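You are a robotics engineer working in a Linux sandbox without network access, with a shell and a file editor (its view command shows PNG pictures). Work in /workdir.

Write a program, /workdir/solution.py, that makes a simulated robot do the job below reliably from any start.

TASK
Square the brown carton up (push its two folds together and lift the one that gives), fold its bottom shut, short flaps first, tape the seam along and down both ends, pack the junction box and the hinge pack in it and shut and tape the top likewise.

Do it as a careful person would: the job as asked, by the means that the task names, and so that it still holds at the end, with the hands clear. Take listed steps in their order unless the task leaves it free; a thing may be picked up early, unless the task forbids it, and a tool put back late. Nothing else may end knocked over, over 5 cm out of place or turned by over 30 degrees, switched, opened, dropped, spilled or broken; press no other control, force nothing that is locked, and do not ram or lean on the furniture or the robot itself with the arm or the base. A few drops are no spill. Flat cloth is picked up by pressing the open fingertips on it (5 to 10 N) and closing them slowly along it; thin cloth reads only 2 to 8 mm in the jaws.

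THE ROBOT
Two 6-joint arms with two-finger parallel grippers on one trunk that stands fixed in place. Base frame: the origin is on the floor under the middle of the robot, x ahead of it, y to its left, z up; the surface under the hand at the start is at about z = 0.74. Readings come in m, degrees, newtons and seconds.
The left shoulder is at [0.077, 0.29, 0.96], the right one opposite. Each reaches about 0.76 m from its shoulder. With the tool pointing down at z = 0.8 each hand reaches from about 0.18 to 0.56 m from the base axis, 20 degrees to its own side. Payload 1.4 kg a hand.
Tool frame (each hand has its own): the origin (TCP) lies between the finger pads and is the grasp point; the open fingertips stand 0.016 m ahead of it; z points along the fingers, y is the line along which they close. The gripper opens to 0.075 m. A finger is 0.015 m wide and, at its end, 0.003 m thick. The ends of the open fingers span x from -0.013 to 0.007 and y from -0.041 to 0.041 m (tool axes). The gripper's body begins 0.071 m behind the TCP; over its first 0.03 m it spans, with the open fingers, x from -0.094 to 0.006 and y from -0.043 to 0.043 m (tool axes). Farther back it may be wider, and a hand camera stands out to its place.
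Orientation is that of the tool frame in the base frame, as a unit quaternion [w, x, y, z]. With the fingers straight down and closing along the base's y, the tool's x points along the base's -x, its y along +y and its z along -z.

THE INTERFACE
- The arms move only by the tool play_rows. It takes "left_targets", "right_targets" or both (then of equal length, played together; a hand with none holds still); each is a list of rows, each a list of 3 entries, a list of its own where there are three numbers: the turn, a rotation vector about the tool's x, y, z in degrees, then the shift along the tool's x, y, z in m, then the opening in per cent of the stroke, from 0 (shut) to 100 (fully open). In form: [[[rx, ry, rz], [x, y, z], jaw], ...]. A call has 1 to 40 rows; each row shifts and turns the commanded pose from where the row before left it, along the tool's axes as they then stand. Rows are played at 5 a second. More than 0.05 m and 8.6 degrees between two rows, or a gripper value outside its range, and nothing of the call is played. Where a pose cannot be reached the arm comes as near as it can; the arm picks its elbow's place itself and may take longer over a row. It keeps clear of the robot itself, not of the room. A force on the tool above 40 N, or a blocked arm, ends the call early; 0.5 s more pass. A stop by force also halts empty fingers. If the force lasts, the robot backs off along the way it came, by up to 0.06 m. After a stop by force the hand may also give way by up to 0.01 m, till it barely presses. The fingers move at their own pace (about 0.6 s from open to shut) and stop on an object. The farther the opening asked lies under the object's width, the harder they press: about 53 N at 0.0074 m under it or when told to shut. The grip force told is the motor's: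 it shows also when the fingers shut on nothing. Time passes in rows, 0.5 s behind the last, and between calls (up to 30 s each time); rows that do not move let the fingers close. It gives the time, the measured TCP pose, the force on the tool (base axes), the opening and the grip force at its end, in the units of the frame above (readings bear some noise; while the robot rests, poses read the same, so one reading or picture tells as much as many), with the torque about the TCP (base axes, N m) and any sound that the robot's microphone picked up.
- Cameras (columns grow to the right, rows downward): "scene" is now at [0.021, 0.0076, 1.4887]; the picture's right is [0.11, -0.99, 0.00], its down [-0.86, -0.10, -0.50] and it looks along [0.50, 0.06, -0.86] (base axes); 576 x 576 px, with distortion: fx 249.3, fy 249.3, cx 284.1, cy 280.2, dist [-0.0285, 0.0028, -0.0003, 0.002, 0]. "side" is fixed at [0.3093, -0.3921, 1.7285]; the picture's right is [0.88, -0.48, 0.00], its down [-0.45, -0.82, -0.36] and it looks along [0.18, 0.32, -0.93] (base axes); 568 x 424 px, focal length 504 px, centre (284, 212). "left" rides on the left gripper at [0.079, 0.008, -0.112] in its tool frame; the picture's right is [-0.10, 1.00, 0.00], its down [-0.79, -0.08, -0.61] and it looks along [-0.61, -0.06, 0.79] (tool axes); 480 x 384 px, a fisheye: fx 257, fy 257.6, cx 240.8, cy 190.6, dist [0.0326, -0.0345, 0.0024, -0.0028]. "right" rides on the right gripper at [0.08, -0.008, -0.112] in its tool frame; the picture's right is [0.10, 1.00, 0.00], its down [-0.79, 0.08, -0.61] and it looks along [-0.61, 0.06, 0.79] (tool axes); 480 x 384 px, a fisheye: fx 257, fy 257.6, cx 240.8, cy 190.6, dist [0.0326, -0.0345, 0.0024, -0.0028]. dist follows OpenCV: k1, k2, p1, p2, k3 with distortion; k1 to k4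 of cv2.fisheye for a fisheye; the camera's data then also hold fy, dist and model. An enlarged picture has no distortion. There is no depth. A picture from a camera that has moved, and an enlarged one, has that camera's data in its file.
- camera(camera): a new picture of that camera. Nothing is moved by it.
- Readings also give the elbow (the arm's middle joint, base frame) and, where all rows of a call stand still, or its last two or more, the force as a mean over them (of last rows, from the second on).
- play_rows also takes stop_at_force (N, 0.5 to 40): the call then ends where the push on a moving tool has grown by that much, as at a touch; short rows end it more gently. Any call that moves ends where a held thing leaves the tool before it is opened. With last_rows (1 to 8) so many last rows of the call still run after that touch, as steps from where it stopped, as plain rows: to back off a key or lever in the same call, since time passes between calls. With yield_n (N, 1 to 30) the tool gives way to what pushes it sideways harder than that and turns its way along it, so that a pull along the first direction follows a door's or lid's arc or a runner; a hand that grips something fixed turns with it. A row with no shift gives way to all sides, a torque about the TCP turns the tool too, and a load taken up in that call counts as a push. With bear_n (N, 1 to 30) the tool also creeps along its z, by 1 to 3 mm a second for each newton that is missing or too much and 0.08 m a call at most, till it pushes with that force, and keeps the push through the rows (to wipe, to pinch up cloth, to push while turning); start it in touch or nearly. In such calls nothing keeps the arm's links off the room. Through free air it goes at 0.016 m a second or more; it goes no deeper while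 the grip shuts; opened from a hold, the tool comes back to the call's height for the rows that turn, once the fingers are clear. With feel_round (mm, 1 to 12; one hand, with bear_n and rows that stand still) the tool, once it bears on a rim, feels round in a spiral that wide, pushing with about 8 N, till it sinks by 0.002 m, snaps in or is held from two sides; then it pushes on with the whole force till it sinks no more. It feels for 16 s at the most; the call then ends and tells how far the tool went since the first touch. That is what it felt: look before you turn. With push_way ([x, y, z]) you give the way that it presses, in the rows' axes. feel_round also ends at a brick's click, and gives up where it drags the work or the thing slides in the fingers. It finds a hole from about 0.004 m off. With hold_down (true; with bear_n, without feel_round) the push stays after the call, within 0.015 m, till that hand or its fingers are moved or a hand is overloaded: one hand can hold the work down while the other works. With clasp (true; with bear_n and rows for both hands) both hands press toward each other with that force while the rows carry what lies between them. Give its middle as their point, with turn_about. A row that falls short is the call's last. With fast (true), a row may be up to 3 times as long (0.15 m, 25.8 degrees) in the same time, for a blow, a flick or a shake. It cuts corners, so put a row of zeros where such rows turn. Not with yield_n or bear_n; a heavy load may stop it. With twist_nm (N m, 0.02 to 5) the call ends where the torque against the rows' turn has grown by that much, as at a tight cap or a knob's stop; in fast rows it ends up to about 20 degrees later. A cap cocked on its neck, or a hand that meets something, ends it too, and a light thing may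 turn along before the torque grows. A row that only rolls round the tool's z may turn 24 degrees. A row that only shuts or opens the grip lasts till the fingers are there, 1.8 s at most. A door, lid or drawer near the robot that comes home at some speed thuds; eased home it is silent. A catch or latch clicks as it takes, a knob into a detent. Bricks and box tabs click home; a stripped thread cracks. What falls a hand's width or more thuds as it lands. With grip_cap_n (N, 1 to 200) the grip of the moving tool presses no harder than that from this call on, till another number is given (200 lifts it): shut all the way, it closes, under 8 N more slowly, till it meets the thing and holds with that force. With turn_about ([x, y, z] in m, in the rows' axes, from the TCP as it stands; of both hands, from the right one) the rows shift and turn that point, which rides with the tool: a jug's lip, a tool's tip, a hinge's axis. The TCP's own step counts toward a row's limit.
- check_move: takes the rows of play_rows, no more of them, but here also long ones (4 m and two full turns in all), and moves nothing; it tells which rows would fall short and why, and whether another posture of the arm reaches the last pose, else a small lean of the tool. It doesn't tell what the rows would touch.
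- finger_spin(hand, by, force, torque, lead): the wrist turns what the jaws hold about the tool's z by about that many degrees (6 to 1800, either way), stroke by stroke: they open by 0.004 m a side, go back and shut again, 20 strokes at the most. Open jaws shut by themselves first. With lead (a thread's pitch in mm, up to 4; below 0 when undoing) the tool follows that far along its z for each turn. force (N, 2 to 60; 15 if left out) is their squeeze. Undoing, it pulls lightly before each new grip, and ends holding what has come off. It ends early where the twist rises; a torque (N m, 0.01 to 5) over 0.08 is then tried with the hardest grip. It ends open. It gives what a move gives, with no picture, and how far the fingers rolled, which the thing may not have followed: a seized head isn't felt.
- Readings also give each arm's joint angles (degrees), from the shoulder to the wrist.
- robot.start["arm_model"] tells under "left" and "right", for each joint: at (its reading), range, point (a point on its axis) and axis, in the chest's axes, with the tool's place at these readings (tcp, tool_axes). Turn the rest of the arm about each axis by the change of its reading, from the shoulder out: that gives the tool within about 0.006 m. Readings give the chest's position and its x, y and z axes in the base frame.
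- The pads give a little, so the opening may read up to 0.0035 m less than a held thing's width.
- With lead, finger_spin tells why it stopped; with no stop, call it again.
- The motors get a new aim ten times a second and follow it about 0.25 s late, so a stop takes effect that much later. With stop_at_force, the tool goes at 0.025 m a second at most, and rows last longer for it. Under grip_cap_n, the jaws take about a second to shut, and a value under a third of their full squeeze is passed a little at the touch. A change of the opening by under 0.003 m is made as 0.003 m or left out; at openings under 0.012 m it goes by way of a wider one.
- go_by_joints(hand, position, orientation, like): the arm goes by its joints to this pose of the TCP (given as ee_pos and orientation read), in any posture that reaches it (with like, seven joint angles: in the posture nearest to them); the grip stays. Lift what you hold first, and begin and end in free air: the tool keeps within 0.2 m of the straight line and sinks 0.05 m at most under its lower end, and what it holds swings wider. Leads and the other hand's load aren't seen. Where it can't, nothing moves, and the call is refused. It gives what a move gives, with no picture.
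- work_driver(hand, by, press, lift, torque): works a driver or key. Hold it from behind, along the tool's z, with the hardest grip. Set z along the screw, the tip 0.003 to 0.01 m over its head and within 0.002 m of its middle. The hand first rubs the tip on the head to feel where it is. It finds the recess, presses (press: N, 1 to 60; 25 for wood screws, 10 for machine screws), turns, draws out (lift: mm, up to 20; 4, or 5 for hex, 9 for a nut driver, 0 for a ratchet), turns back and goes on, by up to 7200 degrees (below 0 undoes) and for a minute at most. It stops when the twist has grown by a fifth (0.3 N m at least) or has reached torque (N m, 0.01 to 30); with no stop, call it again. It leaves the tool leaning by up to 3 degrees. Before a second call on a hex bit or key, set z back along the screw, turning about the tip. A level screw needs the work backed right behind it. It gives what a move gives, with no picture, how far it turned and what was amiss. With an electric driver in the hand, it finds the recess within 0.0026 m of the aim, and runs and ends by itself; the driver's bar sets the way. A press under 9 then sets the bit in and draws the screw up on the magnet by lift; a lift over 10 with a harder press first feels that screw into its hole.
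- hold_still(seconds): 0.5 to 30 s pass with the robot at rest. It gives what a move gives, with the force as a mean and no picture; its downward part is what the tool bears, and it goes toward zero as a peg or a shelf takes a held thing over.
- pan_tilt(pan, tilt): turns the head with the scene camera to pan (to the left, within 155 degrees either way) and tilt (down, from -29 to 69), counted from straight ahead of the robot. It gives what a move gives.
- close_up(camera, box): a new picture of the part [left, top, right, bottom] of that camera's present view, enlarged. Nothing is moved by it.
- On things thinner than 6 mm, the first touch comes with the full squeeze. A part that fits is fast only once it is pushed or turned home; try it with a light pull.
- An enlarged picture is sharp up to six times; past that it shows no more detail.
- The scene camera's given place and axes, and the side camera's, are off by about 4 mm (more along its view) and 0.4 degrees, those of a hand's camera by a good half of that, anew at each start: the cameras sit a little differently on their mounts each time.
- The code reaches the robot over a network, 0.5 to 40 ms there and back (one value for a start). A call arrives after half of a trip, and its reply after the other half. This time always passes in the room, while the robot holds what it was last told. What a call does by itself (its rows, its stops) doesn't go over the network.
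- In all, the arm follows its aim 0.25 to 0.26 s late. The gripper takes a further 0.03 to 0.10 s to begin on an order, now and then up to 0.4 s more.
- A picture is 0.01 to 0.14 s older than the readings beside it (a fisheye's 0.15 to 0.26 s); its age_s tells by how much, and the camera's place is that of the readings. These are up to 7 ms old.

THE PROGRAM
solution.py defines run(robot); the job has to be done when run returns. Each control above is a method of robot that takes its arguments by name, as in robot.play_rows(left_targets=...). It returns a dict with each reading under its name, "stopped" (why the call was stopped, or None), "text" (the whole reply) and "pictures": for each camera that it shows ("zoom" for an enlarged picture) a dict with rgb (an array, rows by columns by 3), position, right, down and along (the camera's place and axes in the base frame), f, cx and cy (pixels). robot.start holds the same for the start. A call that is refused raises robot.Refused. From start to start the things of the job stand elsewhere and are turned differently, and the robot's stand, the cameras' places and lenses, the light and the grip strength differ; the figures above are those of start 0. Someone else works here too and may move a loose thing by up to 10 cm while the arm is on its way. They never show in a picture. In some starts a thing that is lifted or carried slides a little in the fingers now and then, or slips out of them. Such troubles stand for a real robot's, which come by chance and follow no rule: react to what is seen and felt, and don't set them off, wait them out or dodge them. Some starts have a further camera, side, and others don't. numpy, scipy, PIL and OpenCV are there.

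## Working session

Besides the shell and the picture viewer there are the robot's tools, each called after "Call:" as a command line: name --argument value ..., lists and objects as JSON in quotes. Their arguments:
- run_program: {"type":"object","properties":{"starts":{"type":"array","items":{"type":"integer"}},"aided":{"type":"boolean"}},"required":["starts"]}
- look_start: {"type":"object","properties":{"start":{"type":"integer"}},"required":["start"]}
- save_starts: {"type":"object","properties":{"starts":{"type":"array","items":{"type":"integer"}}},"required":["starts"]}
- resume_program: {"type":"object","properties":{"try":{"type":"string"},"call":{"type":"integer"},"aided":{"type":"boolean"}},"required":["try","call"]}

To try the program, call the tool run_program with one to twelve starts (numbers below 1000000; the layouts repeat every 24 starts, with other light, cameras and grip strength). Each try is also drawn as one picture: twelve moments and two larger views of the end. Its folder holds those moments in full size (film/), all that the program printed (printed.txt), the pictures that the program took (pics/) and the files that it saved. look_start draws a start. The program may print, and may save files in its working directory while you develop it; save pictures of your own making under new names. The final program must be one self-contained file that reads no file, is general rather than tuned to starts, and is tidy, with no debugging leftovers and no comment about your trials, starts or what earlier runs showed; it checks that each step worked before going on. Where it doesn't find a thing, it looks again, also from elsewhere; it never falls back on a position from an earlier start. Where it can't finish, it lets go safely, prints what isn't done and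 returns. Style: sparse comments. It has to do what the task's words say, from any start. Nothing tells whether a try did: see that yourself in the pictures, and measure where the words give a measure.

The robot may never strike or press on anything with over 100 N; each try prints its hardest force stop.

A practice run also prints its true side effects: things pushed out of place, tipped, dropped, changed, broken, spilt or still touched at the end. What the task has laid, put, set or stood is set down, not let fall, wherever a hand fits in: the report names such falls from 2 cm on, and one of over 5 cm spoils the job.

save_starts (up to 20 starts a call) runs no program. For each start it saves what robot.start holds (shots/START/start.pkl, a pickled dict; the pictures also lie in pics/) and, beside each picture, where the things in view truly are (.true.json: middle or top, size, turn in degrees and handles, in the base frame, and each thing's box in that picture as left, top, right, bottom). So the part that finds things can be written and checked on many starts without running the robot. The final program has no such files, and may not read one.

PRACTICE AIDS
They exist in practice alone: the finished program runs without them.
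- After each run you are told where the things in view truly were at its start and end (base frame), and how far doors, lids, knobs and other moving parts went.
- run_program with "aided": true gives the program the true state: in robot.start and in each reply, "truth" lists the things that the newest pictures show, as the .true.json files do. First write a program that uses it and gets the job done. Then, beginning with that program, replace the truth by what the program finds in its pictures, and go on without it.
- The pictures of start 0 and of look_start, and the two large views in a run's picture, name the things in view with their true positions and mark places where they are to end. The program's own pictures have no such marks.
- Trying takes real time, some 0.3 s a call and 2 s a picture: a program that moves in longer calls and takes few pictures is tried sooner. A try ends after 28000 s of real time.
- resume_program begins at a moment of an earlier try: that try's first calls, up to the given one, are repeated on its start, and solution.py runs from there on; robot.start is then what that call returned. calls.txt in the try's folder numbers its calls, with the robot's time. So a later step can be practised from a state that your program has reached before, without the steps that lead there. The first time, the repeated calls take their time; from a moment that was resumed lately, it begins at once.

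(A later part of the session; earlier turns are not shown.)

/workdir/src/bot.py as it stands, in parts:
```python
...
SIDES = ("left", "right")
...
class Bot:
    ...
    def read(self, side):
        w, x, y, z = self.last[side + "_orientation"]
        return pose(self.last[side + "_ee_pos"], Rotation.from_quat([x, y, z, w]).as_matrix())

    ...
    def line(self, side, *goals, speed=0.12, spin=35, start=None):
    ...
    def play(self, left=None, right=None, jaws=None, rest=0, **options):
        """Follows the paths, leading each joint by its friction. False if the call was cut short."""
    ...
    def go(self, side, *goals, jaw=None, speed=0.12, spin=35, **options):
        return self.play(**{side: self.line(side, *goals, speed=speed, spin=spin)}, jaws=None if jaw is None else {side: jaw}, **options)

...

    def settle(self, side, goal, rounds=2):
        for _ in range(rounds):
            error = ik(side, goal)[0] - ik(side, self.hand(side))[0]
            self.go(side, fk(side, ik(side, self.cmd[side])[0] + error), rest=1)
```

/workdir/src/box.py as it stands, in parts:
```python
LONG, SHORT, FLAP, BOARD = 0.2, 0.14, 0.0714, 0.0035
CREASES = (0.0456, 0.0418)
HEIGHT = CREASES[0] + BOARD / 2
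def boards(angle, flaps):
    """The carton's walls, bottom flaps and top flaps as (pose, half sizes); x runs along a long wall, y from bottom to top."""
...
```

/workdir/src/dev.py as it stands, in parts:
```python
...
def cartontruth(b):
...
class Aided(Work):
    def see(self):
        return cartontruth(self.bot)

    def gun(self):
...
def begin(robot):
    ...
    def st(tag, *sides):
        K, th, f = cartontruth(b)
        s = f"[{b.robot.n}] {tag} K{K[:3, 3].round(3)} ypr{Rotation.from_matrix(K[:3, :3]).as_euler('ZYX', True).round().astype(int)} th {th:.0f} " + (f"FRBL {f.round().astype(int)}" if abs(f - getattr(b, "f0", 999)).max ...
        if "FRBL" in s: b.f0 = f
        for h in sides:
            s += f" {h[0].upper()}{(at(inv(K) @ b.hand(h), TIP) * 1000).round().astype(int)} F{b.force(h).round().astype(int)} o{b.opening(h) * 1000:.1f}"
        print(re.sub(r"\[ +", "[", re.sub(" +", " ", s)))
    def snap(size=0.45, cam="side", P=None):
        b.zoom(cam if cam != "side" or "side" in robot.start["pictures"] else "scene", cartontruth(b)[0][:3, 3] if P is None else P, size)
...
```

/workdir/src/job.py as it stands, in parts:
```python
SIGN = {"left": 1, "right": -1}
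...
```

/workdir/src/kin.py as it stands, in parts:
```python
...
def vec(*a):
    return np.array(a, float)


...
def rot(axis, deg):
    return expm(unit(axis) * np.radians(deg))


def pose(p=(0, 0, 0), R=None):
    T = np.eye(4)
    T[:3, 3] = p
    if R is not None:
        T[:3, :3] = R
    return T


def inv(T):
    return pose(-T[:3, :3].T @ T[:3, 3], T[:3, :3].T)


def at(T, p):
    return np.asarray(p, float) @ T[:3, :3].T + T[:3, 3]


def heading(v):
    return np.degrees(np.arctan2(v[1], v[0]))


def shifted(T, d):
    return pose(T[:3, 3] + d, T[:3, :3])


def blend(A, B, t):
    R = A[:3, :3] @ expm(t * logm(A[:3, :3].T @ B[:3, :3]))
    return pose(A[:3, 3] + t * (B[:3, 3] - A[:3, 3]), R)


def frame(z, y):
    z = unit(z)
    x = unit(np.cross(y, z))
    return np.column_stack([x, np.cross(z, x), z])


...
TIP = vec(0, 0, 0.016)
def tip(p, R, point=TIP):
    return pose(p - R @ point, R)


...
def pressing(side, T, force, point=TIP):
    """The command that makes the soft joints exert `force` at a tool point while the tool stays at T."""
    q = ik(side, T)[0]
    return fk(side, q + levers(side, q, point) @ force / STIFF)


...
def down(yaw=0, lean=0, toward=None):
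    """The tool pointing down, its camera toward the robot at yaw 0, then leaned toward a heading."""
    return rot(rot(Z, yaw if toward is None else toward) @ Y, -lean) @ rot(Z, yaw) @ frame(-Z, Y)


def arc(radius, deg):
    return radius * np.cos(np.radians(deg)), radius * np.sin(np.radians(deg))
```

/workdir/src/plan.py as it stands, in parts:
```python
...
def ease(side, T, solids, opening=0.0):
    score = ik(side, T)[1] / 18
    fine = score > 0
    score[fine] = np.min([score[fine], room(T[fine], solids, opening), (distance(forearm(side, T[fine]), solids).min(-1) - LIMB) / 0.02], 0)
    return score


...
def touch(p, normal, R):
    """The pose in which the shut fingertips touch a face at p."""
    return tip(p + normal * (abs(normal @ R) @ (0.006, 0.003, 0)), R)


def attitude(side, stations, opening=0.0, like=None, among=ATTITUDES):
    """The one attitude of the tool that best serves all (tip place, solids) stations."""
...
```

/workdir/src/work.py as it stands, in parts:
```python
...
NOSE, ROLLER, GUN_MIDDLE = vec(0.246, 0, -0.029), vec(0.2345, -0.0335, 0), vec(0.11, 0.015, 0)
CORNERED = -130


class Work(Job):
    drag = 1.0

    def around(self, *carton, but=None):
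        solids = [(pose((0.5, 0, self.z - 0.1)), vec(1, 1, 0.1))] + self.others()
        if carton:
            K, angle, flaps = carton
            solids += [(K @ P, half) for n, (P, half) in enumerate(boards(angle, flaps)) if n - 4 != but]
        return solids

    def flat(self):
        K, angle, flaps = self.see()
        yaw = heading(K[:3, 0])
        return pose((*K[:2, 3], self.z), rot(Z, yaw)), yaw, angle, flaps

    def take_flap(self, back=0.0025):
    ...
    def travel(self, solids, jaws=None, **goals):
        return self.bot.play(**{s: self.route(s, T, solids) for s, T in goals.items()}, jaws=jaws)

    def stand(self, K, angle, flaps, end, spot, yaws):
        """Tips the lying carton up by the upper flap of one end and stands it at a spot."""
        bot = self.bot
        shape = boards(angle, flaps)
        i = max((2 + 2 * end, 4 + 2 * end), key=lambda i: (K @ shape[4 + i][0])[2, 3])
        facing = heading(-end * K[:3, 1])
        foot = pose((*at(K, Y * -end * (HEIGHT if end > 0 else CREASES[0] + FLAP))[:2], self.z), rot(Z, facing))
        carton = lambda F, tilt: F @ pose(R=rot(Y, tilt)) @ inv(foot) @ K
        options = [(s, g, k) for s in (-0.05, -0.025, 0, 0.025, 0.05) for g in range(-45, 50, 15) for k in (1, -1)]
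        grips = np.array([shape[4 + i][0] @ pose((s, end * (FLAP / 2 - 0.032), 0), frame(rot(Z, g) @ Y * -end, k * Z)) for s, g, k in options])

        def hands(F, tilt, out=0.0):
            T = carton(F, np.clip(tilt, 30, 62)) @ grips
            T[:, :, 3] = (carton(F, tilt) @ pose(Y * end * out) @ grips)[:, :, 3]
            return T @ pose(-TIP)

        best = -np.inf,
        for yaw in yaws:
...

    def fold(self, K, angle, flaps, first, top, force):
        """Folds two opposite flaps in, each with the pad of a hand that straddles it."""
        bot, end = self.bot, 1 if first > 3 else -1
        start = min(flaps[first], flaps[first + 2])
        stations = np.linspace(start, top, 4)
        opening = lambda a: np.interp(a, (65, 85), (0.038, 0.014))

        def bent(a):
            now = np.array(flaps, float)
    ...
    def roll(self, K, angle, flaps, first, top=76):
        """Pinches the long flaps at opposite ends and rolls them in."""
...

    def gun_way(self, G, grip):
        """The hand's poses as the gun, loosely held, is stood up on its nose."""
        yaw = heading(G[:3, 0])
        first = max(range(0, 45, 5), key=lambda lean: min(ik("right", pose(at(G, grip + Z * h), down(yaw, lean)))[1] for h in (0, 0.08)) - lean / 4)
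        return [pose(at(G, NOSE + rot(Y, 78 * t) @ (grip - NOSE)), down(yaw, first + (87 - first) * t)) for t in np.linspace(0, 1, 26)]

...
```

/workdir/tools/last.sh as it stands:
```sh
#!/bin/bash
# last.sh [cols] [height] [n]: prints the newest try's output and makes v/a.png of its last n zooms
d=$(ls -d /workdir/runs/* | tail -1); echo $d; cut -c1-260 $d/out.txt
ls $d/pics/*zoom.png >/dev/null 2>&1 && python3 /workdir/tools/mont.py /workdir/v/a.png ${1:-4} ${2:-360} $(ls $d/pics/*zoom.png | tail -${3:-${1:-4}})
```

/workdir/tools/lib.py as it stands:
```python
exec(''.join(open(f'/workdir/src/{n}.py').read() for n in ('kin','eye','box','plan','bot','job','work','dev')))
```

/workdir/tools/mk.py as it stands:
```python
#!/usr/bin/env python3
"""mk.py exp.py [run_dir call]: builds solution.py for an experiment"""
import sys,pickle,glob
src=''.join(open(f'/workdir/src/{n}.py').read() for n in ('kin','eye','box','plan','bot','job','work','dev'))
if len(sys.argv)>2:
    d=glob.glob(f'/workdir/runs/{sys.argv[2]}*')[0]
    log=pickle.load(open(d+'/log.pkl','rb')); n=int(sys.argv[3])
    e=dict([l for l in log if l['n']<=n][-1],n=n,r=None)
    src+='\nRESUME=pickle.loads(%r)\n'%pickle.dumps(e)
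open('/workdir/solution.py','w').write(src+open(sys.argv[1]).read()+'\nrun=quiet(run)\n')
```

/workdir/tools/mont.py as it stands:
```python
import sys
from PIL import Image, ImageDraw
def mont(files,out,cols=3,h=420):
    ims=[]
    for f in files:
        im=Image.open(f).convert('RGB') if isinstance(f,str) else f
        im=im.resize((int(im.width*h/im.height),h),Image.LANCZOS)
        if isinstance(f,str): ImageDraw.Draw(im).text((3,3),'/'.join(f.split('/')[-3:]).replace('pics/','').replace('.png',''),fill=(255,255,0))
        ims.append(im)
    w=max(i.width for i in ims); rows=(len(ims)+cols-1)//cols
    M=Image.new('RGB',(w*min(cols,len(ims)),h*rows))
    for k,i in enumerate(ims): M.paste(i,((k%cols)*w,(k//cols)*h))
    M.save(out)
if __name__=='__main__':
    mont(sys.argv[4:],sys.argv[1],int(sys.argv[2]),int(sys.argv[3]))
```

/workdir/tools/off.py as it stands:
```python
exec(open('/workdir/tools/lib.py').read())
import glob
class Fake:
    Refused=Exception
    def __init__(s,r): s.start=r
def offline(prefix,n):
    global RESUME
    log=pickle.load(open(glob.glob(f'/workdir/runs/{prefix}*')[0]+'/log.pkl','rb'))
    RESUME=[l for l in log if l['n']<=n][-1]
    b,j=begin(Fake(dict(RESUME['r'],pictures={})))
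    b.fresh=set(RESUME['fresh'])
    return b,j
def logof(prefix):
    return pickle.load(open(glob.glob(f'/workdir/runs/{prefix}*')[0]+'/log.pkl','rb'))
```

```bash
cd /workdir; grep -l "j.fold" exp/*.py | tail -3; grep -h "j.fold\|j.roll" exp/*.py | tail -8; cat exp/e30.py exp/e37.py exp/e38.py
cat > exp/e47.py <<'E'

def run(robot):
    b,j=begin(robot)
    j.stand(*j.see(),-1,vec(0.45,-0.04,j.z),[-108])
    snap(0.5,"scene")
    j.fold(*j.see(),1,152,6)
    snap(0.5,"scene")
    j.roll(*j.see(),0)
    snap(0.5,"scene")
E
python3 tools/mk.py exp/e47.py 047 63; ls runs | grep 047
```

```text
exp/e29.py
exp/e30.py
exp/e34.py
    j.fold(K,f,dict(left=(0,-0.02),right=(2,-0.02)),92,6)
    j.fold(K,f,dict(left=(3,0),right=(1,0)),125,4)
    j.fold(K,f,dict(left=(0,-0.02),right=(2,-0.02)),92,6)
    j.fold(K,f,dict(left=(3,0),right=(1,0)),125,4)
    j.fold(K,f,dict(left=(3,0),right=(1,0)),125,4)
    j.fold(K,f,dict(left=(3,0),right=(1,0)),125,4)
    j.fold(*j.see(),0,90,7)
    j.roll(*j.see(),0)

def run(robot):
    b,j=begin(robot)
    j.survey()
    for back in (0.0025,0.001,0):
        j.take_flap(back)
        if b.opening("right")>0.001: break
    else: return
    j.crack_open()
    j.push_folds()
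    K,th,f=j.see()
    if abs(th-90)>6: snap(); return
    j.carry(K,f,pose((0.47,-0.08,0),rot(Z,-95)@rot(X,-90)))
    snap()
    K,th,f=j.see()
    j.fold(K,f,dict(left=(3,0),right=(1,0)),125,4)
    snap()

def run(robot):
    b,j=begin(robot)
    K,th,f=j.see(); yaw=heading(K[:3,0]); W=K[:3,2]
    b.go("left",shifted(b.hand("left"),-K[:3,0]*0.03),shifted(b.hand("left"),-K[:3,0]*0.04+Z*0.06))
    K,th,f=j.see(); yaw=heading(K[:3,0]); W=K[:3,2]
    R=down(yaw,45)
    P=lambda h: tip(at(K,(-0.07,-0.0474-h,0)),R,vec(0.006,0,0.016))
    print(ik("left",P(0)))
    G=gunframe(b); gy=heading(G[:3,0]); Rg=down(gy,10); p=at(G,[-0.005,0,0])
    j.travel(j.around(K,th,f),dict(left=100,right=100),left=P(0.08),right=pose(p+Z*0.1,Rg))
    b.go("left",P(0.03),speed=0.04); st("on","left")
    b.go("left",pressing("left",P(0.015),-Z*6),speed=0.04,jaw=75); st("on","left")
    b.go("left",pressing("left",P(0.0),-Z*12),speed=0.04,jaw=50,rest=2); st("on","left")
    snap()
    b.go("right",pose(p,Rg),speed=0.06)
    b.grip("right",0,grip_cap_n=5)
    for h in (0.05,0.1,0.15,0.2,0.27):
        b.go("right",pose(p+Z*h-X*h*0.15,down(gy)),speed=0.06)
    b.grip("right",0,grip_cap_n=200); b.show("grip","right"); st("gun","left")
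    print((inv(b.hand("right"))@guntruth(b)).round(3))
    snap(0.8)

def run(robot):
    b,j=begin(robot)
    K,th,f=j.see(); h=heading(-K[:3,0])
    H=[inv(b.hand("right"))@guntruth(b)]
    b.load["right"]=(3.0,at(H[0],(0.11,0.015,0)))
    T=lambda u,d,a: tip(at(K,(u,-0.0474+d,0)),GR(h,a),GROL)@inv(H[0])
    pr=lambda u,d,a,F: pressing("right",T(u,d,a),F,at(H[0],GROL))
    U=K[:3,0]
    for x in ((0,-0.06,25),(0,-0.012,25),(0.1,-0.012,25),(0.116,0.05,25),(0.116,0.05,55)): print(x,np.degrees(ik("right",T(*x))[0]).round(),ik("right",T(*x))[1])
    b.cmd["right"]=b.hand("right")
    j.move(right=T(0.12,-0.07,25))
    for d in (-0.05,-0.035):
        b.go("right",T(0.01,d,25),rest=2); gst(b,"over")
        H[0]=inv(b.cmd["right"])@guntruth(b)
    b.go("right",T(0,-0.012,25),speed=0.04); gst(b,"touch")
    b.go("right",pr(0,-0.012,25,-Z*7),speed=0.05,rest=4); gst(b,"press")
    snap(0.3)
    b.play(right=[pr(u,-0.012,25,-Z*7) for u in np.arange(0,0.051,0.005)]); gst(b,"mid")
    b.play(right=[pr(u,-0.012,25,-Z*7) for u in np.arange(0.05,0.101,0.005)]); gst(b,"end")
    snap(0.3); snap(0.3,"scene")
047_start10
```

Call:
resume_program --try "047_start10" --call 63 --aided true

```text
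start 10: the program ran to its end; ended at 159 s after 17 calls; force stops 0; side effects: carton left bottom is still touched; carton back bottom is still touched; picture: runs/080_start10/film.png
truly, at the start (base frame, m): brown carton middle [0.485, -0.015, 0.75], turned -84.0 degrees; junction box middle [0.399, 0.188, 0.769], turned -84.0 degrees; brown carton inside top [0.446, -0.019, 0.822], turned -84.0 degrees; hinge pack middle [0.544, 0.283, 0.765], turned 23.0 degrees; brown carton right bottom flap middle [0.425, -0.192, 0.753], turned to -0.0 degrees (shut 90.0, open 0.0); red tape gun middle [0.555, -0.399, 0.777], turned 6.0 degrees; brown carton back bottom flap middle [0.418, -0.162, 0.759], turned to 0.0 degrees (shut 90.0, open 0.0); brown carton back wall middle [0.499, -0.154, 0.759], turned to 178.0 degrees (shut 90.0, open 0.0)
truly, at the end (base frame, m): brown carton middle [0.342, -0.061, 0.866], turned -107.0 degrees; junction box middle [0.392, 0.347, 0.769], turned -85.0 degrees; brown carton inside top [0.411, -0.082, 0.905], turned -107.0 degrees; hinge pack middle [0.544, 0.283, 0.765], turned 23.0 degrees; brown carton left bottom flap middle [0.441, 0.016, 0.943], turned to 2.1 degrees (shut 90.0, open 0.0); brown carton back bottom flap middle [0.487, -0.1, 0.946], turned to -9.3 degrees (shut 90.0, open 0.0); brown carton right bottom flap middle [0.382, -0.176, 0.943], turned to 2.4 degrees (shut 90.0, open 0.0); brown carton left wall middle [0.441, 0.018, 0.865], turned to 91.7 degrees (shut 90.0, open 0.0); brown carton front bottom flap middle [0.343, -0.061, 0.947], turned to 1.2 degrees (shut 90.0, open 0.0); brown carton back wall middle [0.481, -0.099, 0.865], turned to 88.3 degrees (shut 90.0, open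 0.0); brown carton right wall middle [0.382, -0.177, 0.865], turned to 91.7 degrees (shut 90.0, open 0.0); brown carton left top flap middle [0.441, 0.019, 0.788], turned to -1.2 degrees (shut 90.0, open 0.0); brown carton back top flap middle [0.48, -0.099, 0.784], turned to -0.3 degrees (shut 90.0, open 0.0); brown carton right top flap middle [0.381, -0.176, 0.788], turned to 1.1 degrees (shut 90.0, open 0.0); brown carton front top flap middle [0.342, -0.061, 0.784], turned to 1.2 degrees (shut 90.0, open 0.0); red tape gun middle [0.555, -0.399, 0.777], turned 6.0 degrees
truly, parts that move: brown carton right bottom flap turns from 90 (shut) to 0 (open) degrees: -0 at the start, -0 to 12.4 on the way, 2.4 at the end; brown carton back bottom flap turns from 90 (shut) to 0 (open) degrees: 0 at the start, -19.3 to 0 on the way, -9.3 at the end; brown carton back wall turns from 90 (shut) to 0 (open) degrees: 178 at the start, 45 to 178 on the way, 88.3 at the end; brown carton left bottom flap turns from 90 (shut) to 0 (open) degrees: 0 at the start, 0 to 2.1 on the way, 2.1 at the end; brown carton left wall turns from 90 (shut) to 0 (open) degrees: 2 at the start, 2 to 135 on the way, 91.7 at the end; brown carton front bottom flap turns from 90 (shut) to 0 (open) degrees: 0 at the start, 0 to 2.1 on the way, 1.2 at the end; brown carton left top flap turns from 90 (shut) to 0 (open) degrees: 0 at the start, -2.5 to 0 on the way, -1.2 at the end; brown carton front top flap turns from 90 (shut) to 0 (open) degrees: 0 at the start, 0 to 3.9 on the way, 1.2 at the end
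```

```bash
cd /workdir; tools/last.sh 5 300
```

```text
/workdir/runs/080_start10
stand 0.85 right (0, -30, 1) -18.0
[65] in K[0.479 -0.017 0.822] ypr[-80 0 0] th 90 FRBL [1 0 -7 0 1 1 -1 -1] R[0 -85 76] F[-3 -1 0] o49.6
[66] raised K[0.535 -0.005 0.856] ypr[-82 0 -20] th 88 R[2 -79 100] F[-3 -1 -1] o49.6
[67] pinch K[0.538 -0.005 0.862] ypr[-81 -1 -25] th 88 FRBL [1 0 -12 0 4 1 -1 -1] R[4 -88 87] F[-3 -1 -1] o2.6
[68] over K[0.387 -0.022 0.895] ypr[-109 -2 -62] th 88 FRBL [1 0 -6 0 1 1 -1 -1] R[2 -94 85] F[-3 -3 -3] o2.6
[69] down K[0.383 -0.03 0.883] ypr[-109 0 -65] th 95 FRBL [1 0 -3 0 3 1 -1 -1] R[-15 -95 81] F[3 2 3] o2.6
[70] loose K[0.387 -0.031 0.883] ypr[-109 0 -66] th 93 R[-15 -98 75] F[2 1 1] o22.7
[71] stood K[0.432 -0.042 0.865] ypr[-106 0 -90] th 88 R[-4 -81 93] F[-4 -1 -1] o33.6
[72] free K[0.432 -0.042 0.865] ypr[-106 0 -90] th 88 R[-6 -133 94] F[-4 0 -3] o44.5
fold (np.float64(0.0754051595024185), {'left': (3, (0.022, 0, 40, -1)), 'right': (1, (0.022, 20, 8, 1))})
!! limit right -8.3 [ 12.  40. -47.  96. -17.  29.]
[76] ready K[0.418 -0.043 0.865] ypr[-110 0 -90] th 88 L[-98 -89 31] F[3 -2 2] o38.1 R[84 -121 52] F[6 0 10] o37.4
[77] touch K[0.418 -0.043 0.865] ypr[-110 0 -90] th 88 FRBL [1 12 -4 0 4 1 -2 -1] L[-81 -93 33] F[-4 4 -2] o38.1 R[68 -120 53] F[-3 -3 8] o37.4
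     r 0.06 [78] fold 33 3.0 K[0.412 -0.066 0.865] ypr[-108 0 -90] th 87 FRBL [1 2 -6 1 1 1 -1 -1] L[-76 -95 33] F[-3 3 -1] o38.1 R[27 -101 44] F[1 0 3] o37.4
     r 0.055 [79] fold 47 2.0 K[0.411 -0.081 0.865] ypr[-107 0 -90] th 92 FRBL [1 2 -9 2 1 1 0 -1] L[-82 -79 28] F[0 2 2] o38.1 R[6 -94 36] F[1 -2 8] o37.4
Traceback (most recent call last):
  File "solution.py", line 1000, in run
    fn(robot)
    ~~^^^^^^^
  File "solution.py", line 1102, in run
    j.fold(*j.see(),1,152,6)
    ~~~~~~^^^^^^^^^^^^^^^^^^
  File "solution.py", line 833, in fold
    if not ok or abs(self.see()[1] - 90) > 15 or np.linalg.norm((self.see()[0] - K)[:3, 3]) > 0.04: snap(); raise Halt("cut short")
                                                                                                            ^^^^^^^^^^^^^^^^^^^^^^^
<run_path>.Halt: cut short
```

View /workdir/v/a.png

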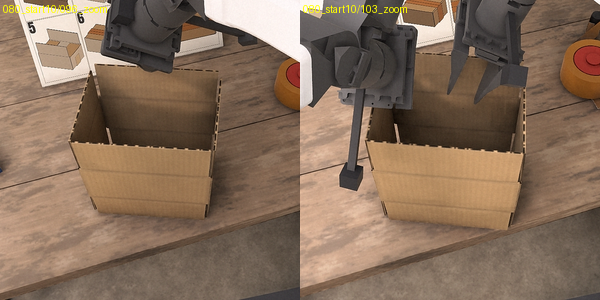

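```bash
cd /workdir; grep -h "fold " runs/05[5-9]*/out.txt runs/06[0-2]*/out.txt | cut -c1-200 | tail -16
cat > /tmp/a.py <<'E'
exec(open('/workdir/tools/off.py').read())
b,j=offline('080',72)
import time
class Stop(Exception): pass
def tr(*a,**k): raise Stop
j.travel=tr
for top in (152,105):
  for x,y,yaw in ((0.432,-0.042,-106),(0.45,-0.04,-108),(0.45,0,-108),(0.52,-0.04,-108),(0.45,-0.04,-90),(0.52,0,-90)):
    t=time.time()
    print(top,x,y,yaw,end=' ')
    try: j.fold(pose((x,y,0.865),rot(Z,yaw)@rot(X,-90)),90,np.zeros(8),1,top,6)
    except Stop: pass
print(time.time()-t)
E
python3 /tmp/a.py
```

```text
fold (np.float64(0.17832621162154996), {'left': (0, (-0.022, 30, -64, 1)), 'right': (2, (-0.022, 30, -64, 1))})
[111] fold [7, 7] [3.5, 3.5] K[0.426 -0.052 0.865] ypr[-97 0 -90] th 88 FRBL [10 100 4 87 2 1 0 -1] L[-23 -109 -47] F[-8 1 0] o28.5 R[-20 -103 65] F[11 -2 0] o28.2
[112] fold [11, 11] [3.3, 3.3] K[0.428 -0.056 0.865] ypr[-97 0 -90] th 89 FRBL [13 100 8 87 1 1 1 -1] L[-23 -109 -44] F[-9 2 0] o28.5 R[-24 -103 61] F[9 -2 1] o28.2
[113] fold [16, 16] [4.9, 4.9] K[0.428 -0.057 0.865] ypr[-97 0 -90] th 89 FRBL [17 100 12 87 1 1 1 -1] L[-24 -108 -40] F[-10 3 1] o28.5 R[-24 -102 58] F[12 -1 0] o28.2
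[114] fold [24, 24] [6.3, 6.3] K[0.422 -0.057 0.865] ypr[-99 0 -90] th 89 FRBL [29 100 15 87 2 1 0 -1] L[-24 -104 -29] F[-9 1 1] o28.5 R[-24 -102 56] F[13 -2 3] o28.2
[115] fold [33, 33] [7.0, 7.0] K[0.422 -0.056 0.865] ypr[-99 0 -90] th 89 FRBL [39 100 23 87 2 1 0 -1] L[-24 -99 -22] F[-7 1 4] o28.5 R[-25 -100 51] F[11 -3 4] o28.2
[116] fold [60, 62] [7.7, 7.7] K[0.363 -0.026 0.873] ypr[-108 0 -97] th 88 FRBL [19 100 0 87 1 1 -2 -1] L[-38 -97 61] F[-3 1 3] o27.8 R[-21 -93 68] F[8 0 4] o28.2
[117] fold [83, 74] [6.7, 6.7] K[0.359 -0.026 0.871] ypr[-110 0 -97] th 88 FRBL [20 100 -9 87 1 1 7 -1] L[-37 -69 65] F[-1 1 7] o28.2 R[-19 -80 74] F[7 0 11] o28.2
[118] fold [114, 74] [5.7, 6.7] K[0.36 -0.027 0.865] ypr[-109 0 -93] th 88 FRBL [16 100 -13 102 1 1 15 -1] L[-29 -41 58] F[2 0 6] o28.2 R[-20 -81 79] F[2 0 14] o28.2
[119] fold [120, 75] [4.7, 8.7] K[0.357 -0.026 0.866] ypr[-109 0 -93] th 88 FRBL [15 100 -16 108 1 1 13 -1] L[-29 -36 58] F[0 1 0] o28.2 R[-20 -79 80] F[2 2 18] o28.2
[120] fold [119, 75] [3.7, 10.7] K[0.356 -0.026 0.867] ypr[-110 0 -93] th 88 FRBL [15 100 -15 107 1 1 12 -1] L[-28 -37 58] F[-2 2 1] o27.8 R[-20 -79 81] F[2 0 20] o28.2
[121] fold [118, 77] [2.7, 12.7] K[0.356 -0.026 0.867] ypr[-110 0 -93] th 88 FRBL [15 100 -15 107 1 1 11 -1] L[-28 -37 58] F[-2 1 0] o27.8 R[-19 -77 79] F[4 0 20] o28.2
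[122] fold [115, 82] [1.7, 14.0] K[0.356 -0.027 0.868] ypr[-110 0 -94] th 89 FRBL [14 100 -30 104 1 1 10 -1] L[-27 -40 59] F[-2 4 0] o27.8 R[-21 -69 98] F[5 0 20] o28.8
[123] fold [114, 89] [1.0, 14.0] K[0.354 -0.027 0.868] ypr[-112 0 -93] th 90 FRBL [13 100 -37 104 1 1 6 -1] L[-30 -40 59] F[-1 4 0] o27.8 R[-23 -63 105] F[6 -1 22] o29.4
fold (np.float64(0.3822903677049249), {'left': (0, (0, 30, -64, 1)), 'right': (2, (0, 20, -64, 1))})
[111] fold [28, 28] [3.5, 3.5] K[0.4 -0.036 0.865] ypr[-86 0 -90] th 88 FRBL [0 100 -5 87 1 1 1 -1] L[7 -113 1] F[-3 1 0] o28.2 R[26 -93 74] F[6 -1 0] o27.5
152 0.432 -0.042 -106 fold (np.float64(0.1056000000000072), {'left': (3, (0.022, 0, 40, -1)), 'right': (1, (0.022, 30, 0, 1))})
152 0.45 -0.04 -108 fold (np.float64(0.10560000000000165), {'left': (3, (0.022, 0, 40, -1)), 'right': (1, (0.022, 30, 0, 1))})
152 0.45 0 -108 fold (np.float64(0.10560000000000443), {'left': (3, (0.022, 0, 40, -1)), 'right': (1, (0.022, 30, 0, 1))})
152 0.52 -0.04 -108 fold (np.float64(0.06707102711770821), {'left': (3, (-0.022, 10, 48, -1)), 'right': (1, (-0.022, 10, -16, 1))})
152 0.45 -0.04 -90 fold (np.float64(0.06707102711771099), {'left': (3, (-0.022, 10, 16, -1)), 'right': (1, (-0.022, 10, -48, 1))})
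152 0.52 0 -90 fold (np.float64(0.06669910363240633), {'left': (3, (0, 10, 32, -1)), 'right': (1, (0, 10, -48, 1))})
105 0.432 -0.042 -106 fold (np.float64(0.9233333333333333), {'left': (3, (-0.022, 30, 16, -1)), 'right': (1, (-0.022, 30, -16, 1))})
105 0.45 -0.04 -108 fold (np.float64(0.8740883153754873), {'left': (3, (-0.022, 30, 16, -1)), 'right': (1, (-0.022, 30, -16, 1))})
105 0.45 0 -108 fold (np.float64(0.9233333333333333), {'left': (3, (-0.022, 30, 16, -1)), 'right': (1, (-0.022, 30, -16, 1))})
105 0.52 -0.04 -108 fold (np.float64(0.5014186559530147), {'left': (3, (0, 30, 32, -1)), 'right': (1, (0, 30, -24, 1))})
105 0.45 -0.04 -90 fold (np.float64(0.9233333333333333), {'left': (3, (-0.022, 30, 16, -1)), 'right': (1, (-0.022, 30, -16, 1))})
105 0.52 0 -90 fold (np.float64(0.9233333333333333), {'left': (3, (-0.022, 30, 16, -1)), 'right': (1, (-0.022, 30, -16, 1))})
3.3806657791137695
```

```bash
cd /workdir; cp src/work.py exp/work_v1.py; python3 - <<'E'
s=open('src/work.py').read()
a=s.index("    def fold(self"); b=s.index("    def gun_way")
new='''    def fold(self, K, angle, flaps, top=100):
        """Folds both short flaps in, each with the pad of an open finger."""
        bot, start = self.bot, min(flaps[5], flaps[7])

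        def hand(s, tilt, a, gap=0.002, force=0.0):
            E = rim(K, angle, ENDS[s])
            R = E[:3, :3] @ astride(s, np.interp(a, (0, 60), (25, 35)), tilt)
            point = vec(0.006 * np.clip(tilt / 20, 0, 1), SIGN[s] * 0.019, 0.016)
            T = tip(at(E, rot(Y, a) @ (-gap, -SIGN[s] * 0.022, 0.051)), R, point)
            return pressing(s, T, E[:3, :3] @ rot(Y, max(a - 10, 0)) @ X * force, point) if force else T, point

        def felt(s):
            x, _, z = at(inv(rim(K, angle, ENDS[s])) @ bot.hand(s), hand(s, tilts[s], 0)[1])
            return vec(z - 0.002, x)

        options = np.arange(0, 45, 4)
        tilts = {s: options[np.argmax(np.min([ease(s, np.array([hand(s, tilt, a)[0] for tilt in options]), self.around(K, angle, bent(flaps, {5: a, 7: a}), but=i), 0.038)
                                              for a in np.linspace(start, top, 4)], 0))] for s, i in ENDS.items()}; print("fold", tilts)
        ready = {s: hand(s, tilts[s], flaps[i], 0.014)[0] for s, i in ENDS.items()}
        self.travel(self.around(K, angle, flaps), dict.fromkeys(SIDES, 51), **{s: shifted(T, Z * 0.03) for s, T in ready.items()})
        bot.play(**{s: bot.line(s, T, hand(s, tilts[s], start, force=1)[0], speed=0.04) for s, T in ready.items()}); st("touch", *SIDES)
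        now, force = start, 2.5
        for _ in range(14):
            aim = min(now + 14, top)
            ok = bot.play(**{s: [blend(bot.cmd[s], hand(s, tilts[s], aim, force=force)[0], t) for t in (0.5, 1)] for s in SIDES})
            now = heading(felt("left") + felt("right")); st(f"fold {now:.0f} {force:.1f}", *SIDES)
            force = np.clip(force + np.clip((aim - now - 3) / 5, -1, 2), 1, 8)
            if not ok or now > top - 6:
                break
        self.robot.hold_still(seconds=3)
        bot.play(**{s: [hand(s, tilts[s], top - 25 * t, force=force * max(0, 0.6 - t))[0] for t in np.linspace(0.2, 1, 5)] for s in SIDES})
        bot.play(**{s: bot.line(s, shifted(bot.cmd[s], Z * 0.05), speed=0.07) for s in SIDES}); st("released", *SIDES)

    def nip(self, K, angle, flaps):
        """Squeezes the right short flap toward its wall so that it stays down; the left hand holds the other one down."""
        bot = self.bot
        E, F = rim(K, angle, 5), rim(K, angle, 7)
        options = [(lean, tilt, aside) for lean in (10, 15, 20) for tilt in range(-16, 33, 4) for aside in (0, 0.012, 0.024, 0.036)]
        hand = lambda lean, tilt, aside, inside, h, wide: tip(at(E, (inside, aside, h)), E[:3, :3] @ astride("right", lean, tilt), vec(0, wide / 2, 0.016))
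        way = (0.036, 0.055, 0.056), (0.036, -0.042, 0.056), (0.026, -0.042, 0.029)
        solids = self.around(K, angle, bent(flaps, {5: 180, 7: 95}))
        score = np.min([ease("right", np.array([hand(*o, *w) for o in options]), solids, w[2] + 0.012) for w in way], 0); print("nip", score.max(), options[score.argmax()])
        over, deep, shut = (hand(*options[score.argmax()], *w) for w in way)
        L, score = attitude("left", [(at(F, (0.036, 0.01, 0.004)), self.around(K, angle, bent(flaps, {5: 90, 6: a}), but=7)) for a in (0, 30, 55)], like=down(heading(F[:3, 0]), 45)); print("hold", score, L.round(1))
        hold = lambda h: touch(at(F, (0.036, 0.01, h)), Z, L)
        self.travel(self.around(K, angle, flaps), dict(left=0, right=75), left=hold(0.055), right=over)
        bot.play(left=bot.line("left", pressing("left", hold(-0.005), -Z * 3), speed=0.04), right=bot.line("right", pressing("right", deep, -Z * 2), speed=0.04), rest=1); st("deep", *SIDES)
        bot.settle(left=hold(-0.005), right=deep); st("settled", *SIDES)
        bot.go("right", shifted(bot.cmd["right"], (shut - deep)[:3, 3]), jaw=39, rest=25, grip_cap_n=200); st("nipped", *SIDES); snap()
        bot.go("right", deep, over, jaw=75, speed=0.05); st("free", *SIDES)

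    def roll(self, K, angle, flaps, top=76):
        """Pinches the long flaps at opposite corners and rolls them in, the near one first."""
        bot = self.bot
        options = [(tilt, flip) for tilt in range(30, 115, 5) for flip in (1, -1)]
        board = lambda s, a: K @ boards(angle, bent(flaps, {LIDS[s]: a}))[4 + LIDS[s]][0]
        grip, now = {}, flaps
        for s, reach in (("right", 52), ("left", top)):
            i = LIDS[s]
            grips = np.array([pose((-0.088, 0.057 - FLAP / 2, 0), frame(rot(Z, tilt) @ -Y, flip * Z)) for tilt, flip in options])
            score = np.min([ease(s, board(s, a) @ grips @ pose(-Z * back), self.around(K, angle, bent(now, {7: 88}), but=i), wide)
                            for a, back, wide in ((flaps[i], 0.05, 0.04), (flaps[i], 0, 0.04), (25, 0, 0), (45, 0, 0), (68, 0, 0))], 0)
            score = np.minimum(score, 1) - [abs(tilt - 70) / 500 for tilt, _ in options]; print(s, score.max(), options[score.argmax()])
            grip[s] = grips[score.argmax()]
            if s == "left":
                bot.go(s, bot.hand(s) @ pose(-Z * 0.06)); st("let go", *SIDES)
            self.travel(self.around(K, angle, now), {s: 53}, **{s: board(s, flaps[i]) @ grip[s] @ pose(-Z * 0.05)})
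            bot.go(s, board(s, flaps[i]) @ grip[s], speed=0.06)
            bot.grip(s, 0, grip_cap_n=45); st("pinch", *SIDES)
            bot.play(**{s: [board(s, a) @ grip[s] for a in np.linspace(now[LIDS[s]], reach, 15)] for s in grip}); st("rolled", *SIDES); snap()
            now = bent(now, {i: reach})
        self.robot.hold_still(seconds=5)
        bot.play(**{s: [board(s, a) @ grip[s] for a in np.linspace(top, 42, 7)] for s in SIDES}); st("back", *SIDES)
        bot.play(jaws=dict.fromkeys(SIDES, 25), rest=1)
        bot.play(**{s: bot.line(s, bot.cmd[s] @ pose(-Z * 0.05)) for s in SIDES}); st("released", *SIDES)

'''
s=s[:a]+new+s[b:]
s=s.replace('''CORNERED = -130
''','''CORNERED = -130
ENDS, LIDS = dict(left=7, right=5), dict(left=4, right=6)


def bent(flaps, changes):
    return np.array([changes.get(i, a) for i, a in enumerate(flaps)], float)


def rim(K, angle, i):
    """The middle of the crease of the standing carton's upper flap i; x points inward and z up."""
    W = K @ boards(angle, ())[i % 4][0]
    return pose(at(W, Y * CREASES[i % 2]), rot(Z, heading(W[:3, 2])))


def astride(side, lean, tilt):
    """The tool in the axes of the rim at its own end, closing across it."""
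    return rot(Y, -lean) @ down(SIGN[side] * 90, tilt)
''')
# canonical stand
s=s.replace("def stand(self, K, angle, flaps, end, spot, yaws):","def stand(self, K, angle, flaps, spot, yaws):")
s=s.replace("i = max((2 + 2 * end, 4 + 2 * end), key","i = max((4, 6), key").replace("heading(-end * K[:3, 1])","heading(-K[:3, 1])")
s=s.replace("Y * -end * (HEIGHT if end > 0 else CREASES[0] + FLAP)","-Y * (HEIGHT if flaps[0] > 45 else CREASES[0] + FLAP)")
s=s.replace("(s, end * (FLAP / 2 - 0.032), 0), frame(rot(Z, g) @ Y * -end, k * Z)","(s, FLAP / 2 - 0.032, 0), frame(rot(Z, g) @ -Y, k * Z)").replace("pose(Y * end * out)","pose(Y * out)")
open('src/work.py','w').write(s)
s=open('src/bot.py').read()
a=s.index("    def settle")
s=s[:a]+'''    def settle(self, rounds=2, **goals):
        for _ in range(rounds):
            self.play(**{s: self.line(s, shifted(self.cmd[s], at(T, TIP) - at(self.hand(s), TIP))) for s, T in goals.items()}, rest=1)
'''
open('src/bot.py','w').write(s)
s=open('src/dev.py').read()
s=s.replace('''    def see(self):
        return cartontruth(self.bot)
''','''    flipped = True

    def see(self):
        K, a, f = cartontruth(self.bot)
        if self.flipped:
            K, a, f = K @ pose(R=rot(Z, 180)), 180 - a, f[[4, 7, 6, 5, 0, 3, 2, 1]]
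        if K[1, 0] > 0 and K[2, 1] > 0.7:
            K, f = K @ pose((arc(SHORT, a)[0], 0, arc(SHORT, a)[1] - SHORT), rot(Y, 180)), f[[2, 3, 0, 1, 6, 7, 4, 5]]
        return K, a, f

    def flat(self):
        K, angle, flaps = cartontruth(self.bot)
        yaw = heading(K[:3, 0])
        return pose((*K[:2, 3], self.z), rot(Z, yaw)), yaw, angle, flaps
''')
open('src/dev.py','w').write(s)
E
cat > exp/e47.py <<'E'

def run(robot):
    b,j=begin(robot)
    j.fold(*j.see())
    snap(0.5,"scene")
    j.nip(*j.see())
    j.roll(*j.see())
    snap(0.5,"scene")
E
python3 tools/mk.py exp/e47.py 080 72
```

```text
(no output)
```

Call:
resume_program --try "080_start10" --call 72 --aided true

```text
start 10: the program ran to its end; ended at 196 s after 29 calls; force stops 0; side effects: carton front bottom is still touched; picture: runs/081_start10/film.png
truly, at the start (base frame, m): brown carton middle [0.485, -0.015, 0.75], turned -84.0 degrees; junction box middle [0.399, 0.188, 0.769], turned -84.0 degrees; brown carton inside top [0.446, -0.019, 0.822], turned -84.0 degrees; hinge pack middle [0.544, 0.283, 0.765], turned 23.0 degrees; brown carton right bottom flap middle [0.425, -0.192, 0.753], turned to -0.0 degrees (shut 90.0, open 0.0); red tape gun middle [0.555, -0.399, 0.777], turned 6.0 degrees; brown carton back bottom flap middle [0.418, -0.162, 0.759], turned to 0.0 degrees (shut 90.0, open 0.0); brown carton back wall middle [0.499, -0.154, 0.759], turned to 178.0 degrees (shut 90.0, open 0.0)
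truly, at the end (base frame, m): brown carton middle [0.361, -0.029, 0.866], turned -107.0 degrees; junction box middle [0.392, 0.347, 0.769], turned -85.0 degrees; brown carton inside top [0.43, -0.049, 0.905], turned -107.0 degrees; hinge pack middle [0.544, 0.283, 0.765], turned 23.0 degrees; brown carton right bottom flap middle [0.411, -0.113, 0.906], turned to 91.6 degrees (shut 90.0, open 0.0); brown carton left bottom flap middle [0.449, 0.014, 0.91], turned to 86.4 degrees (shut 90.0, open 0.0); brown carton left wall middle [0.459, 0.048, 0.866], turned to 90.1 degrees (shut 90.0, open 0.0); brown carton right wall middle [0.401, -0.147, 0.865], turned to 90.1 degrees (shut 90.0, open 0.0); brown carton front bottom flap middle [0.387, -0.037, 0.936], turned to 47.7 degrees (shut 90.0, open 0.0); brown carton back bottom flap middle [0.502, -0.071, 0.946], turned to -4.5 degrees (shut 90.0, open 0.0); brown carton left top flap middle [0.459, 0.05, 0.789], turned to -1.2 degrees (shut 90.0, open 0.0); brown carton back wall middle [0.499, -0.069, 0.865], turned to 89.9 degrees (shut 90.0, open 0.0); brown carton right top flap middle [0.4, -0.146, 0.788], turned to 1.1 degrees (shut 90.0, open 0.0); brown carton front top flap middle [0.361, -0.029, 0.785], turned to 0.4 degrees (shut 90.0, open 0.0); brown carton back top flap middle [0.498, -0.069, 0.784], turned to -0.2 degrees (shut 90.0, open 0.0); leaflet middle [0.829, -0.04, 0.881], turned -84.0 degrees
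truly, parts that move: brown carton right bottom flap turns from 90 (shut) to 0 (open) degrees: -0 at the start, -0 to 155.1 on the way, 91.6 at the end; brown carton back bottom flap turns from 90 (shut) to 0 (open) degrees: 0 at the start, -11.9 to 0 on the way, -4.5 at the end; brown carton back wall turns from 90 (shut) to 0 (open) degrees: 178 at the start, 85.3 to 178 on the way, 89.9 at the end; brown carton left wall turns from 90 (shut) to 0 (open) degrees: 90.4 at the start, 87.4 to 94.7 on the way, 90.1 at the end; brown carton left bottom flap turns from 90 (shut) to 0 (open) degrees: 0 at the start, 0 to 97 on the way, 86.4 at the end; brown carton left top flap turns from 90 (shut) to 0 (open) degrees: -1.2 at the start, -1.2 to -1.2 on the way, -1.2 at the end; brown carton right wall turns from 90 (shut) to 0 (open) degrees: 90.4 at the start, 87.4 to 94.7 on the way, 90.1 at the end; brown carton right top flap turns from 90 (shut) to 0 (open) degrees: 1.1 at the start, 1.1 to 1.1 on the way, 1.1 at the end
```

```bash
cd /workdir; tools/last.sh 5 300
```

```text
/workdir/runs/081_start10
fold {'left': np.int64(16), 'right': np.int64(12)}
[74] touch K[0.432 -0.043 0.865] ypr[-106 0 -90] th 88 FRBL [1 1 -4 1 2 1 -1 -1] L[-82 -100 -20] F[1 0 0] o38.1 R[84 -102 -17] F[-3 -1 -1] o38.7
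[75] fold 12 2.5 K[0.433 -0.042 0.865] ypr[-106 0 -90] th 87 FRBL [1 9 -4 9 2 1 0 -1] L[-74 -100 -21] F[6 1 2] o38.4 R[77 -102 -17] F[0 -4 3] o38.7
[76] fold 18 2.4 K[0.434 -0.043 0.865] ypr[-106 0 -90] th 87 FRBL [1 17 -4 13 2 1 0 -1] L[-70 -100 -21] F[6 2 3] o38.4 R[71 -101 -17] F[-2 -4 5] o38.7
[77] fold 27 3.3 K[0.434 -0.043 0.865] ypr[-106 0 -90] th 87 FRBL [1 27 -4 22 2 1 1 -1] L[-63 -98 -21] F[5 3 5] o38.4 R[63 -98 -17] F[-1 -4 4] o38.7
[78] fold 41 3.6 K[0.434 -0.043 0.865] ypr[-106 0 -90] th 87 FRBL [1 39 -4 38 2 1 1 -1] L[-52 -92 -22] F[4 2 4] o38.1 R[55 -94 -17] F[-1 -4 4] o38.7
[79] fold 54 3.2 K[0.434 -0.043 0.865] ypr[-106 0 -90] th 87 FRBL [1 52 -4 51 2 1 1 -1] L[-45 -85 -22] F[3 3 4] o38.1 R[48 -86 -16] F[0 -3 5] o38.7
[80] fold 66 2.8 K[0.434 -0.043 0.865] ypr[-106 0 -90] th 87 FRBL [1 66 -4 63 2 1 1 -1] L[-39 -76 -23] F[0 2 5] o37.8 R[42 -76 -16] F[-1 -1 5] o38.4
[81] fold 79 2.5 K[0.434 -0.043 0.865] ypr[-106 0 -90] th 87 FRBL [1 81 -4 77 2 1 1 -1] L[-35 -66 -23] F[-1 2 5] o37.8 R[38 -65 -16] F[0 -2 5] o38.4
[82] fold 91 2.1 K[0.434 -0.043 0.865] ypr[-106 0 -90] th 87 FRBL [1 96 -4 90 2 1 1 -1] L[-34 -55 -23] F[0 1 5] o37.8 R[38 -54 -15] F[-1 0 4] o38.4
[83] fold 98 1.8 K[0.434 -0.043 0.865] ypr[-106 0 -90] th 87 FRBL [1 104 -4 96 2 1 1 -1] L[-35 -50 -22] F[-1 1 6] o37.8 R[39 -47 -15] F[0 -2 5] o38.4
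[86] released K[0.434 -0.043 0.865] ypr[-106 0 -90] th 87 FRBL [1 59 -4 54 2 1 1 -1] L[-37 -118 -20] F[0 -1 -2] o38.1 R[39 -119 -15] F[0 0 -2] o38.7
nip 0.8883129985409063 (20, 4, 0.036)
hold 1.0 [[-0.2  1.  -0.3]
 [ 0.4 -0.2 -0.9]
 [-0.9 -0.3 -0.3]]
[90] deep K[0.434 -0.043 0.865] ypr[-106 0 -90] th 87 FRBL [1 141 -4 95 0 1 1 -1] L[-65 -43 9] F[-1 1 5] o0.0 R[92 9 -31] F[0 1 4] o56.6
[92] settled K[0.433 -0.044 0.865] ypr[-106 0 -90] th 88 L[-63 -44 9] F[6 1 4] o0.0 R[92 11 -33] F[3 2 1] o56.6
[93] nipped K[0.429 -0.05 0.865] ypr[-107 0 -90] th 91 FRBL [1 155 -4 96 0 1 0 -1] L[-68 -44 10] F[5 0 3] o0.0 R[87 9 -35] F[1 1 -2] o27.8
[95] free K[0.429 -0.05 0.865] ypr[-107 0 -90] th 91 FRBL [1 92 -4 96 0 1 0 -1] L[-68 -44 10] F[5 0 4] o0.0 R[83 -87 -31] F[0 0 -1] o56.0
right 0.5318574927357149 (85, -1)
[98] pinch K[0.426 -0.052 0.865] ypr[-108 0 -90] th 92 L[-70 -43 11] F[5 0 4] o0.0 R[72 -99 -65] F[-2 -1 1] o2.6
[99] rolled K[0.43 -0.049 0.865] ypr[-107 0 -90] th 90 FRBL [48 92 -4 96 0 1 0 -1] L[-66 -43 10] F[4 1 3] o0.0 R[73 -82 -23] F[-2 -1 1] o2.6
left -1.3762811323986508 (65, 1)
!! limit left -0.2 [-11.  56. -41.  88.  69.  89.]
[101] let go K[0.43 -0.049 0.866] ypr[-107 0 -90] th 90 FRBL [48 92 -4 86 0 1 0 -1] L[-125 -63 19] F[-5 0 -1] o0.0 R[73 -82 -23] F[-1 -2 2] o2.6
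!! limit left -24.6 [ -9.  68. -59. 101.  63. -72.]
Traceback (most recent call last):
  File "solution.py", line 997, in run
    fn(robot)
    ~~^^^^^^^
  File "solution.py", line 1112, in run
    j.roll(*j.see())
    ~~~~~~^^^^^^^^^^
  File "solution.py", line 861, in roll
    self.travel(self.around(K, angle, now), {s: 53}, **{s: board(s, flaps[i]) @ grip[s] @ pose(-Z * 0.05)})
    ~~~~~~~~~~~^^^^^^^^^^^^^^^^^^^^^^^^^^^^^^^^^^^^^^^^^^^^^^^^^^^^^^^^^^^^^^^^^^^^^^^^^^^^^^^^^^^^^^^^^^^^
  File "solution.py", line 674, in travel
    return self.bot.play(**{s: self.route(s, T, solids) for s, T in goals.items()}, jaws=jaws)
           ~~~~~~~~~~~~~^^^^^^^^^^^^^^^^^^^^^^^^^^^^^^^^^^^^^^^^^^^^^^^^^^^^^^^^^^^^^^^^^^^^^^
  File "solution.py", line 460, in play
    if margin < -10: raise Halt("out of reach")
                     ^^^^^^^^^^^^^^^^^^^^^^^^^^
<run_path>.Halt: out of reach
```

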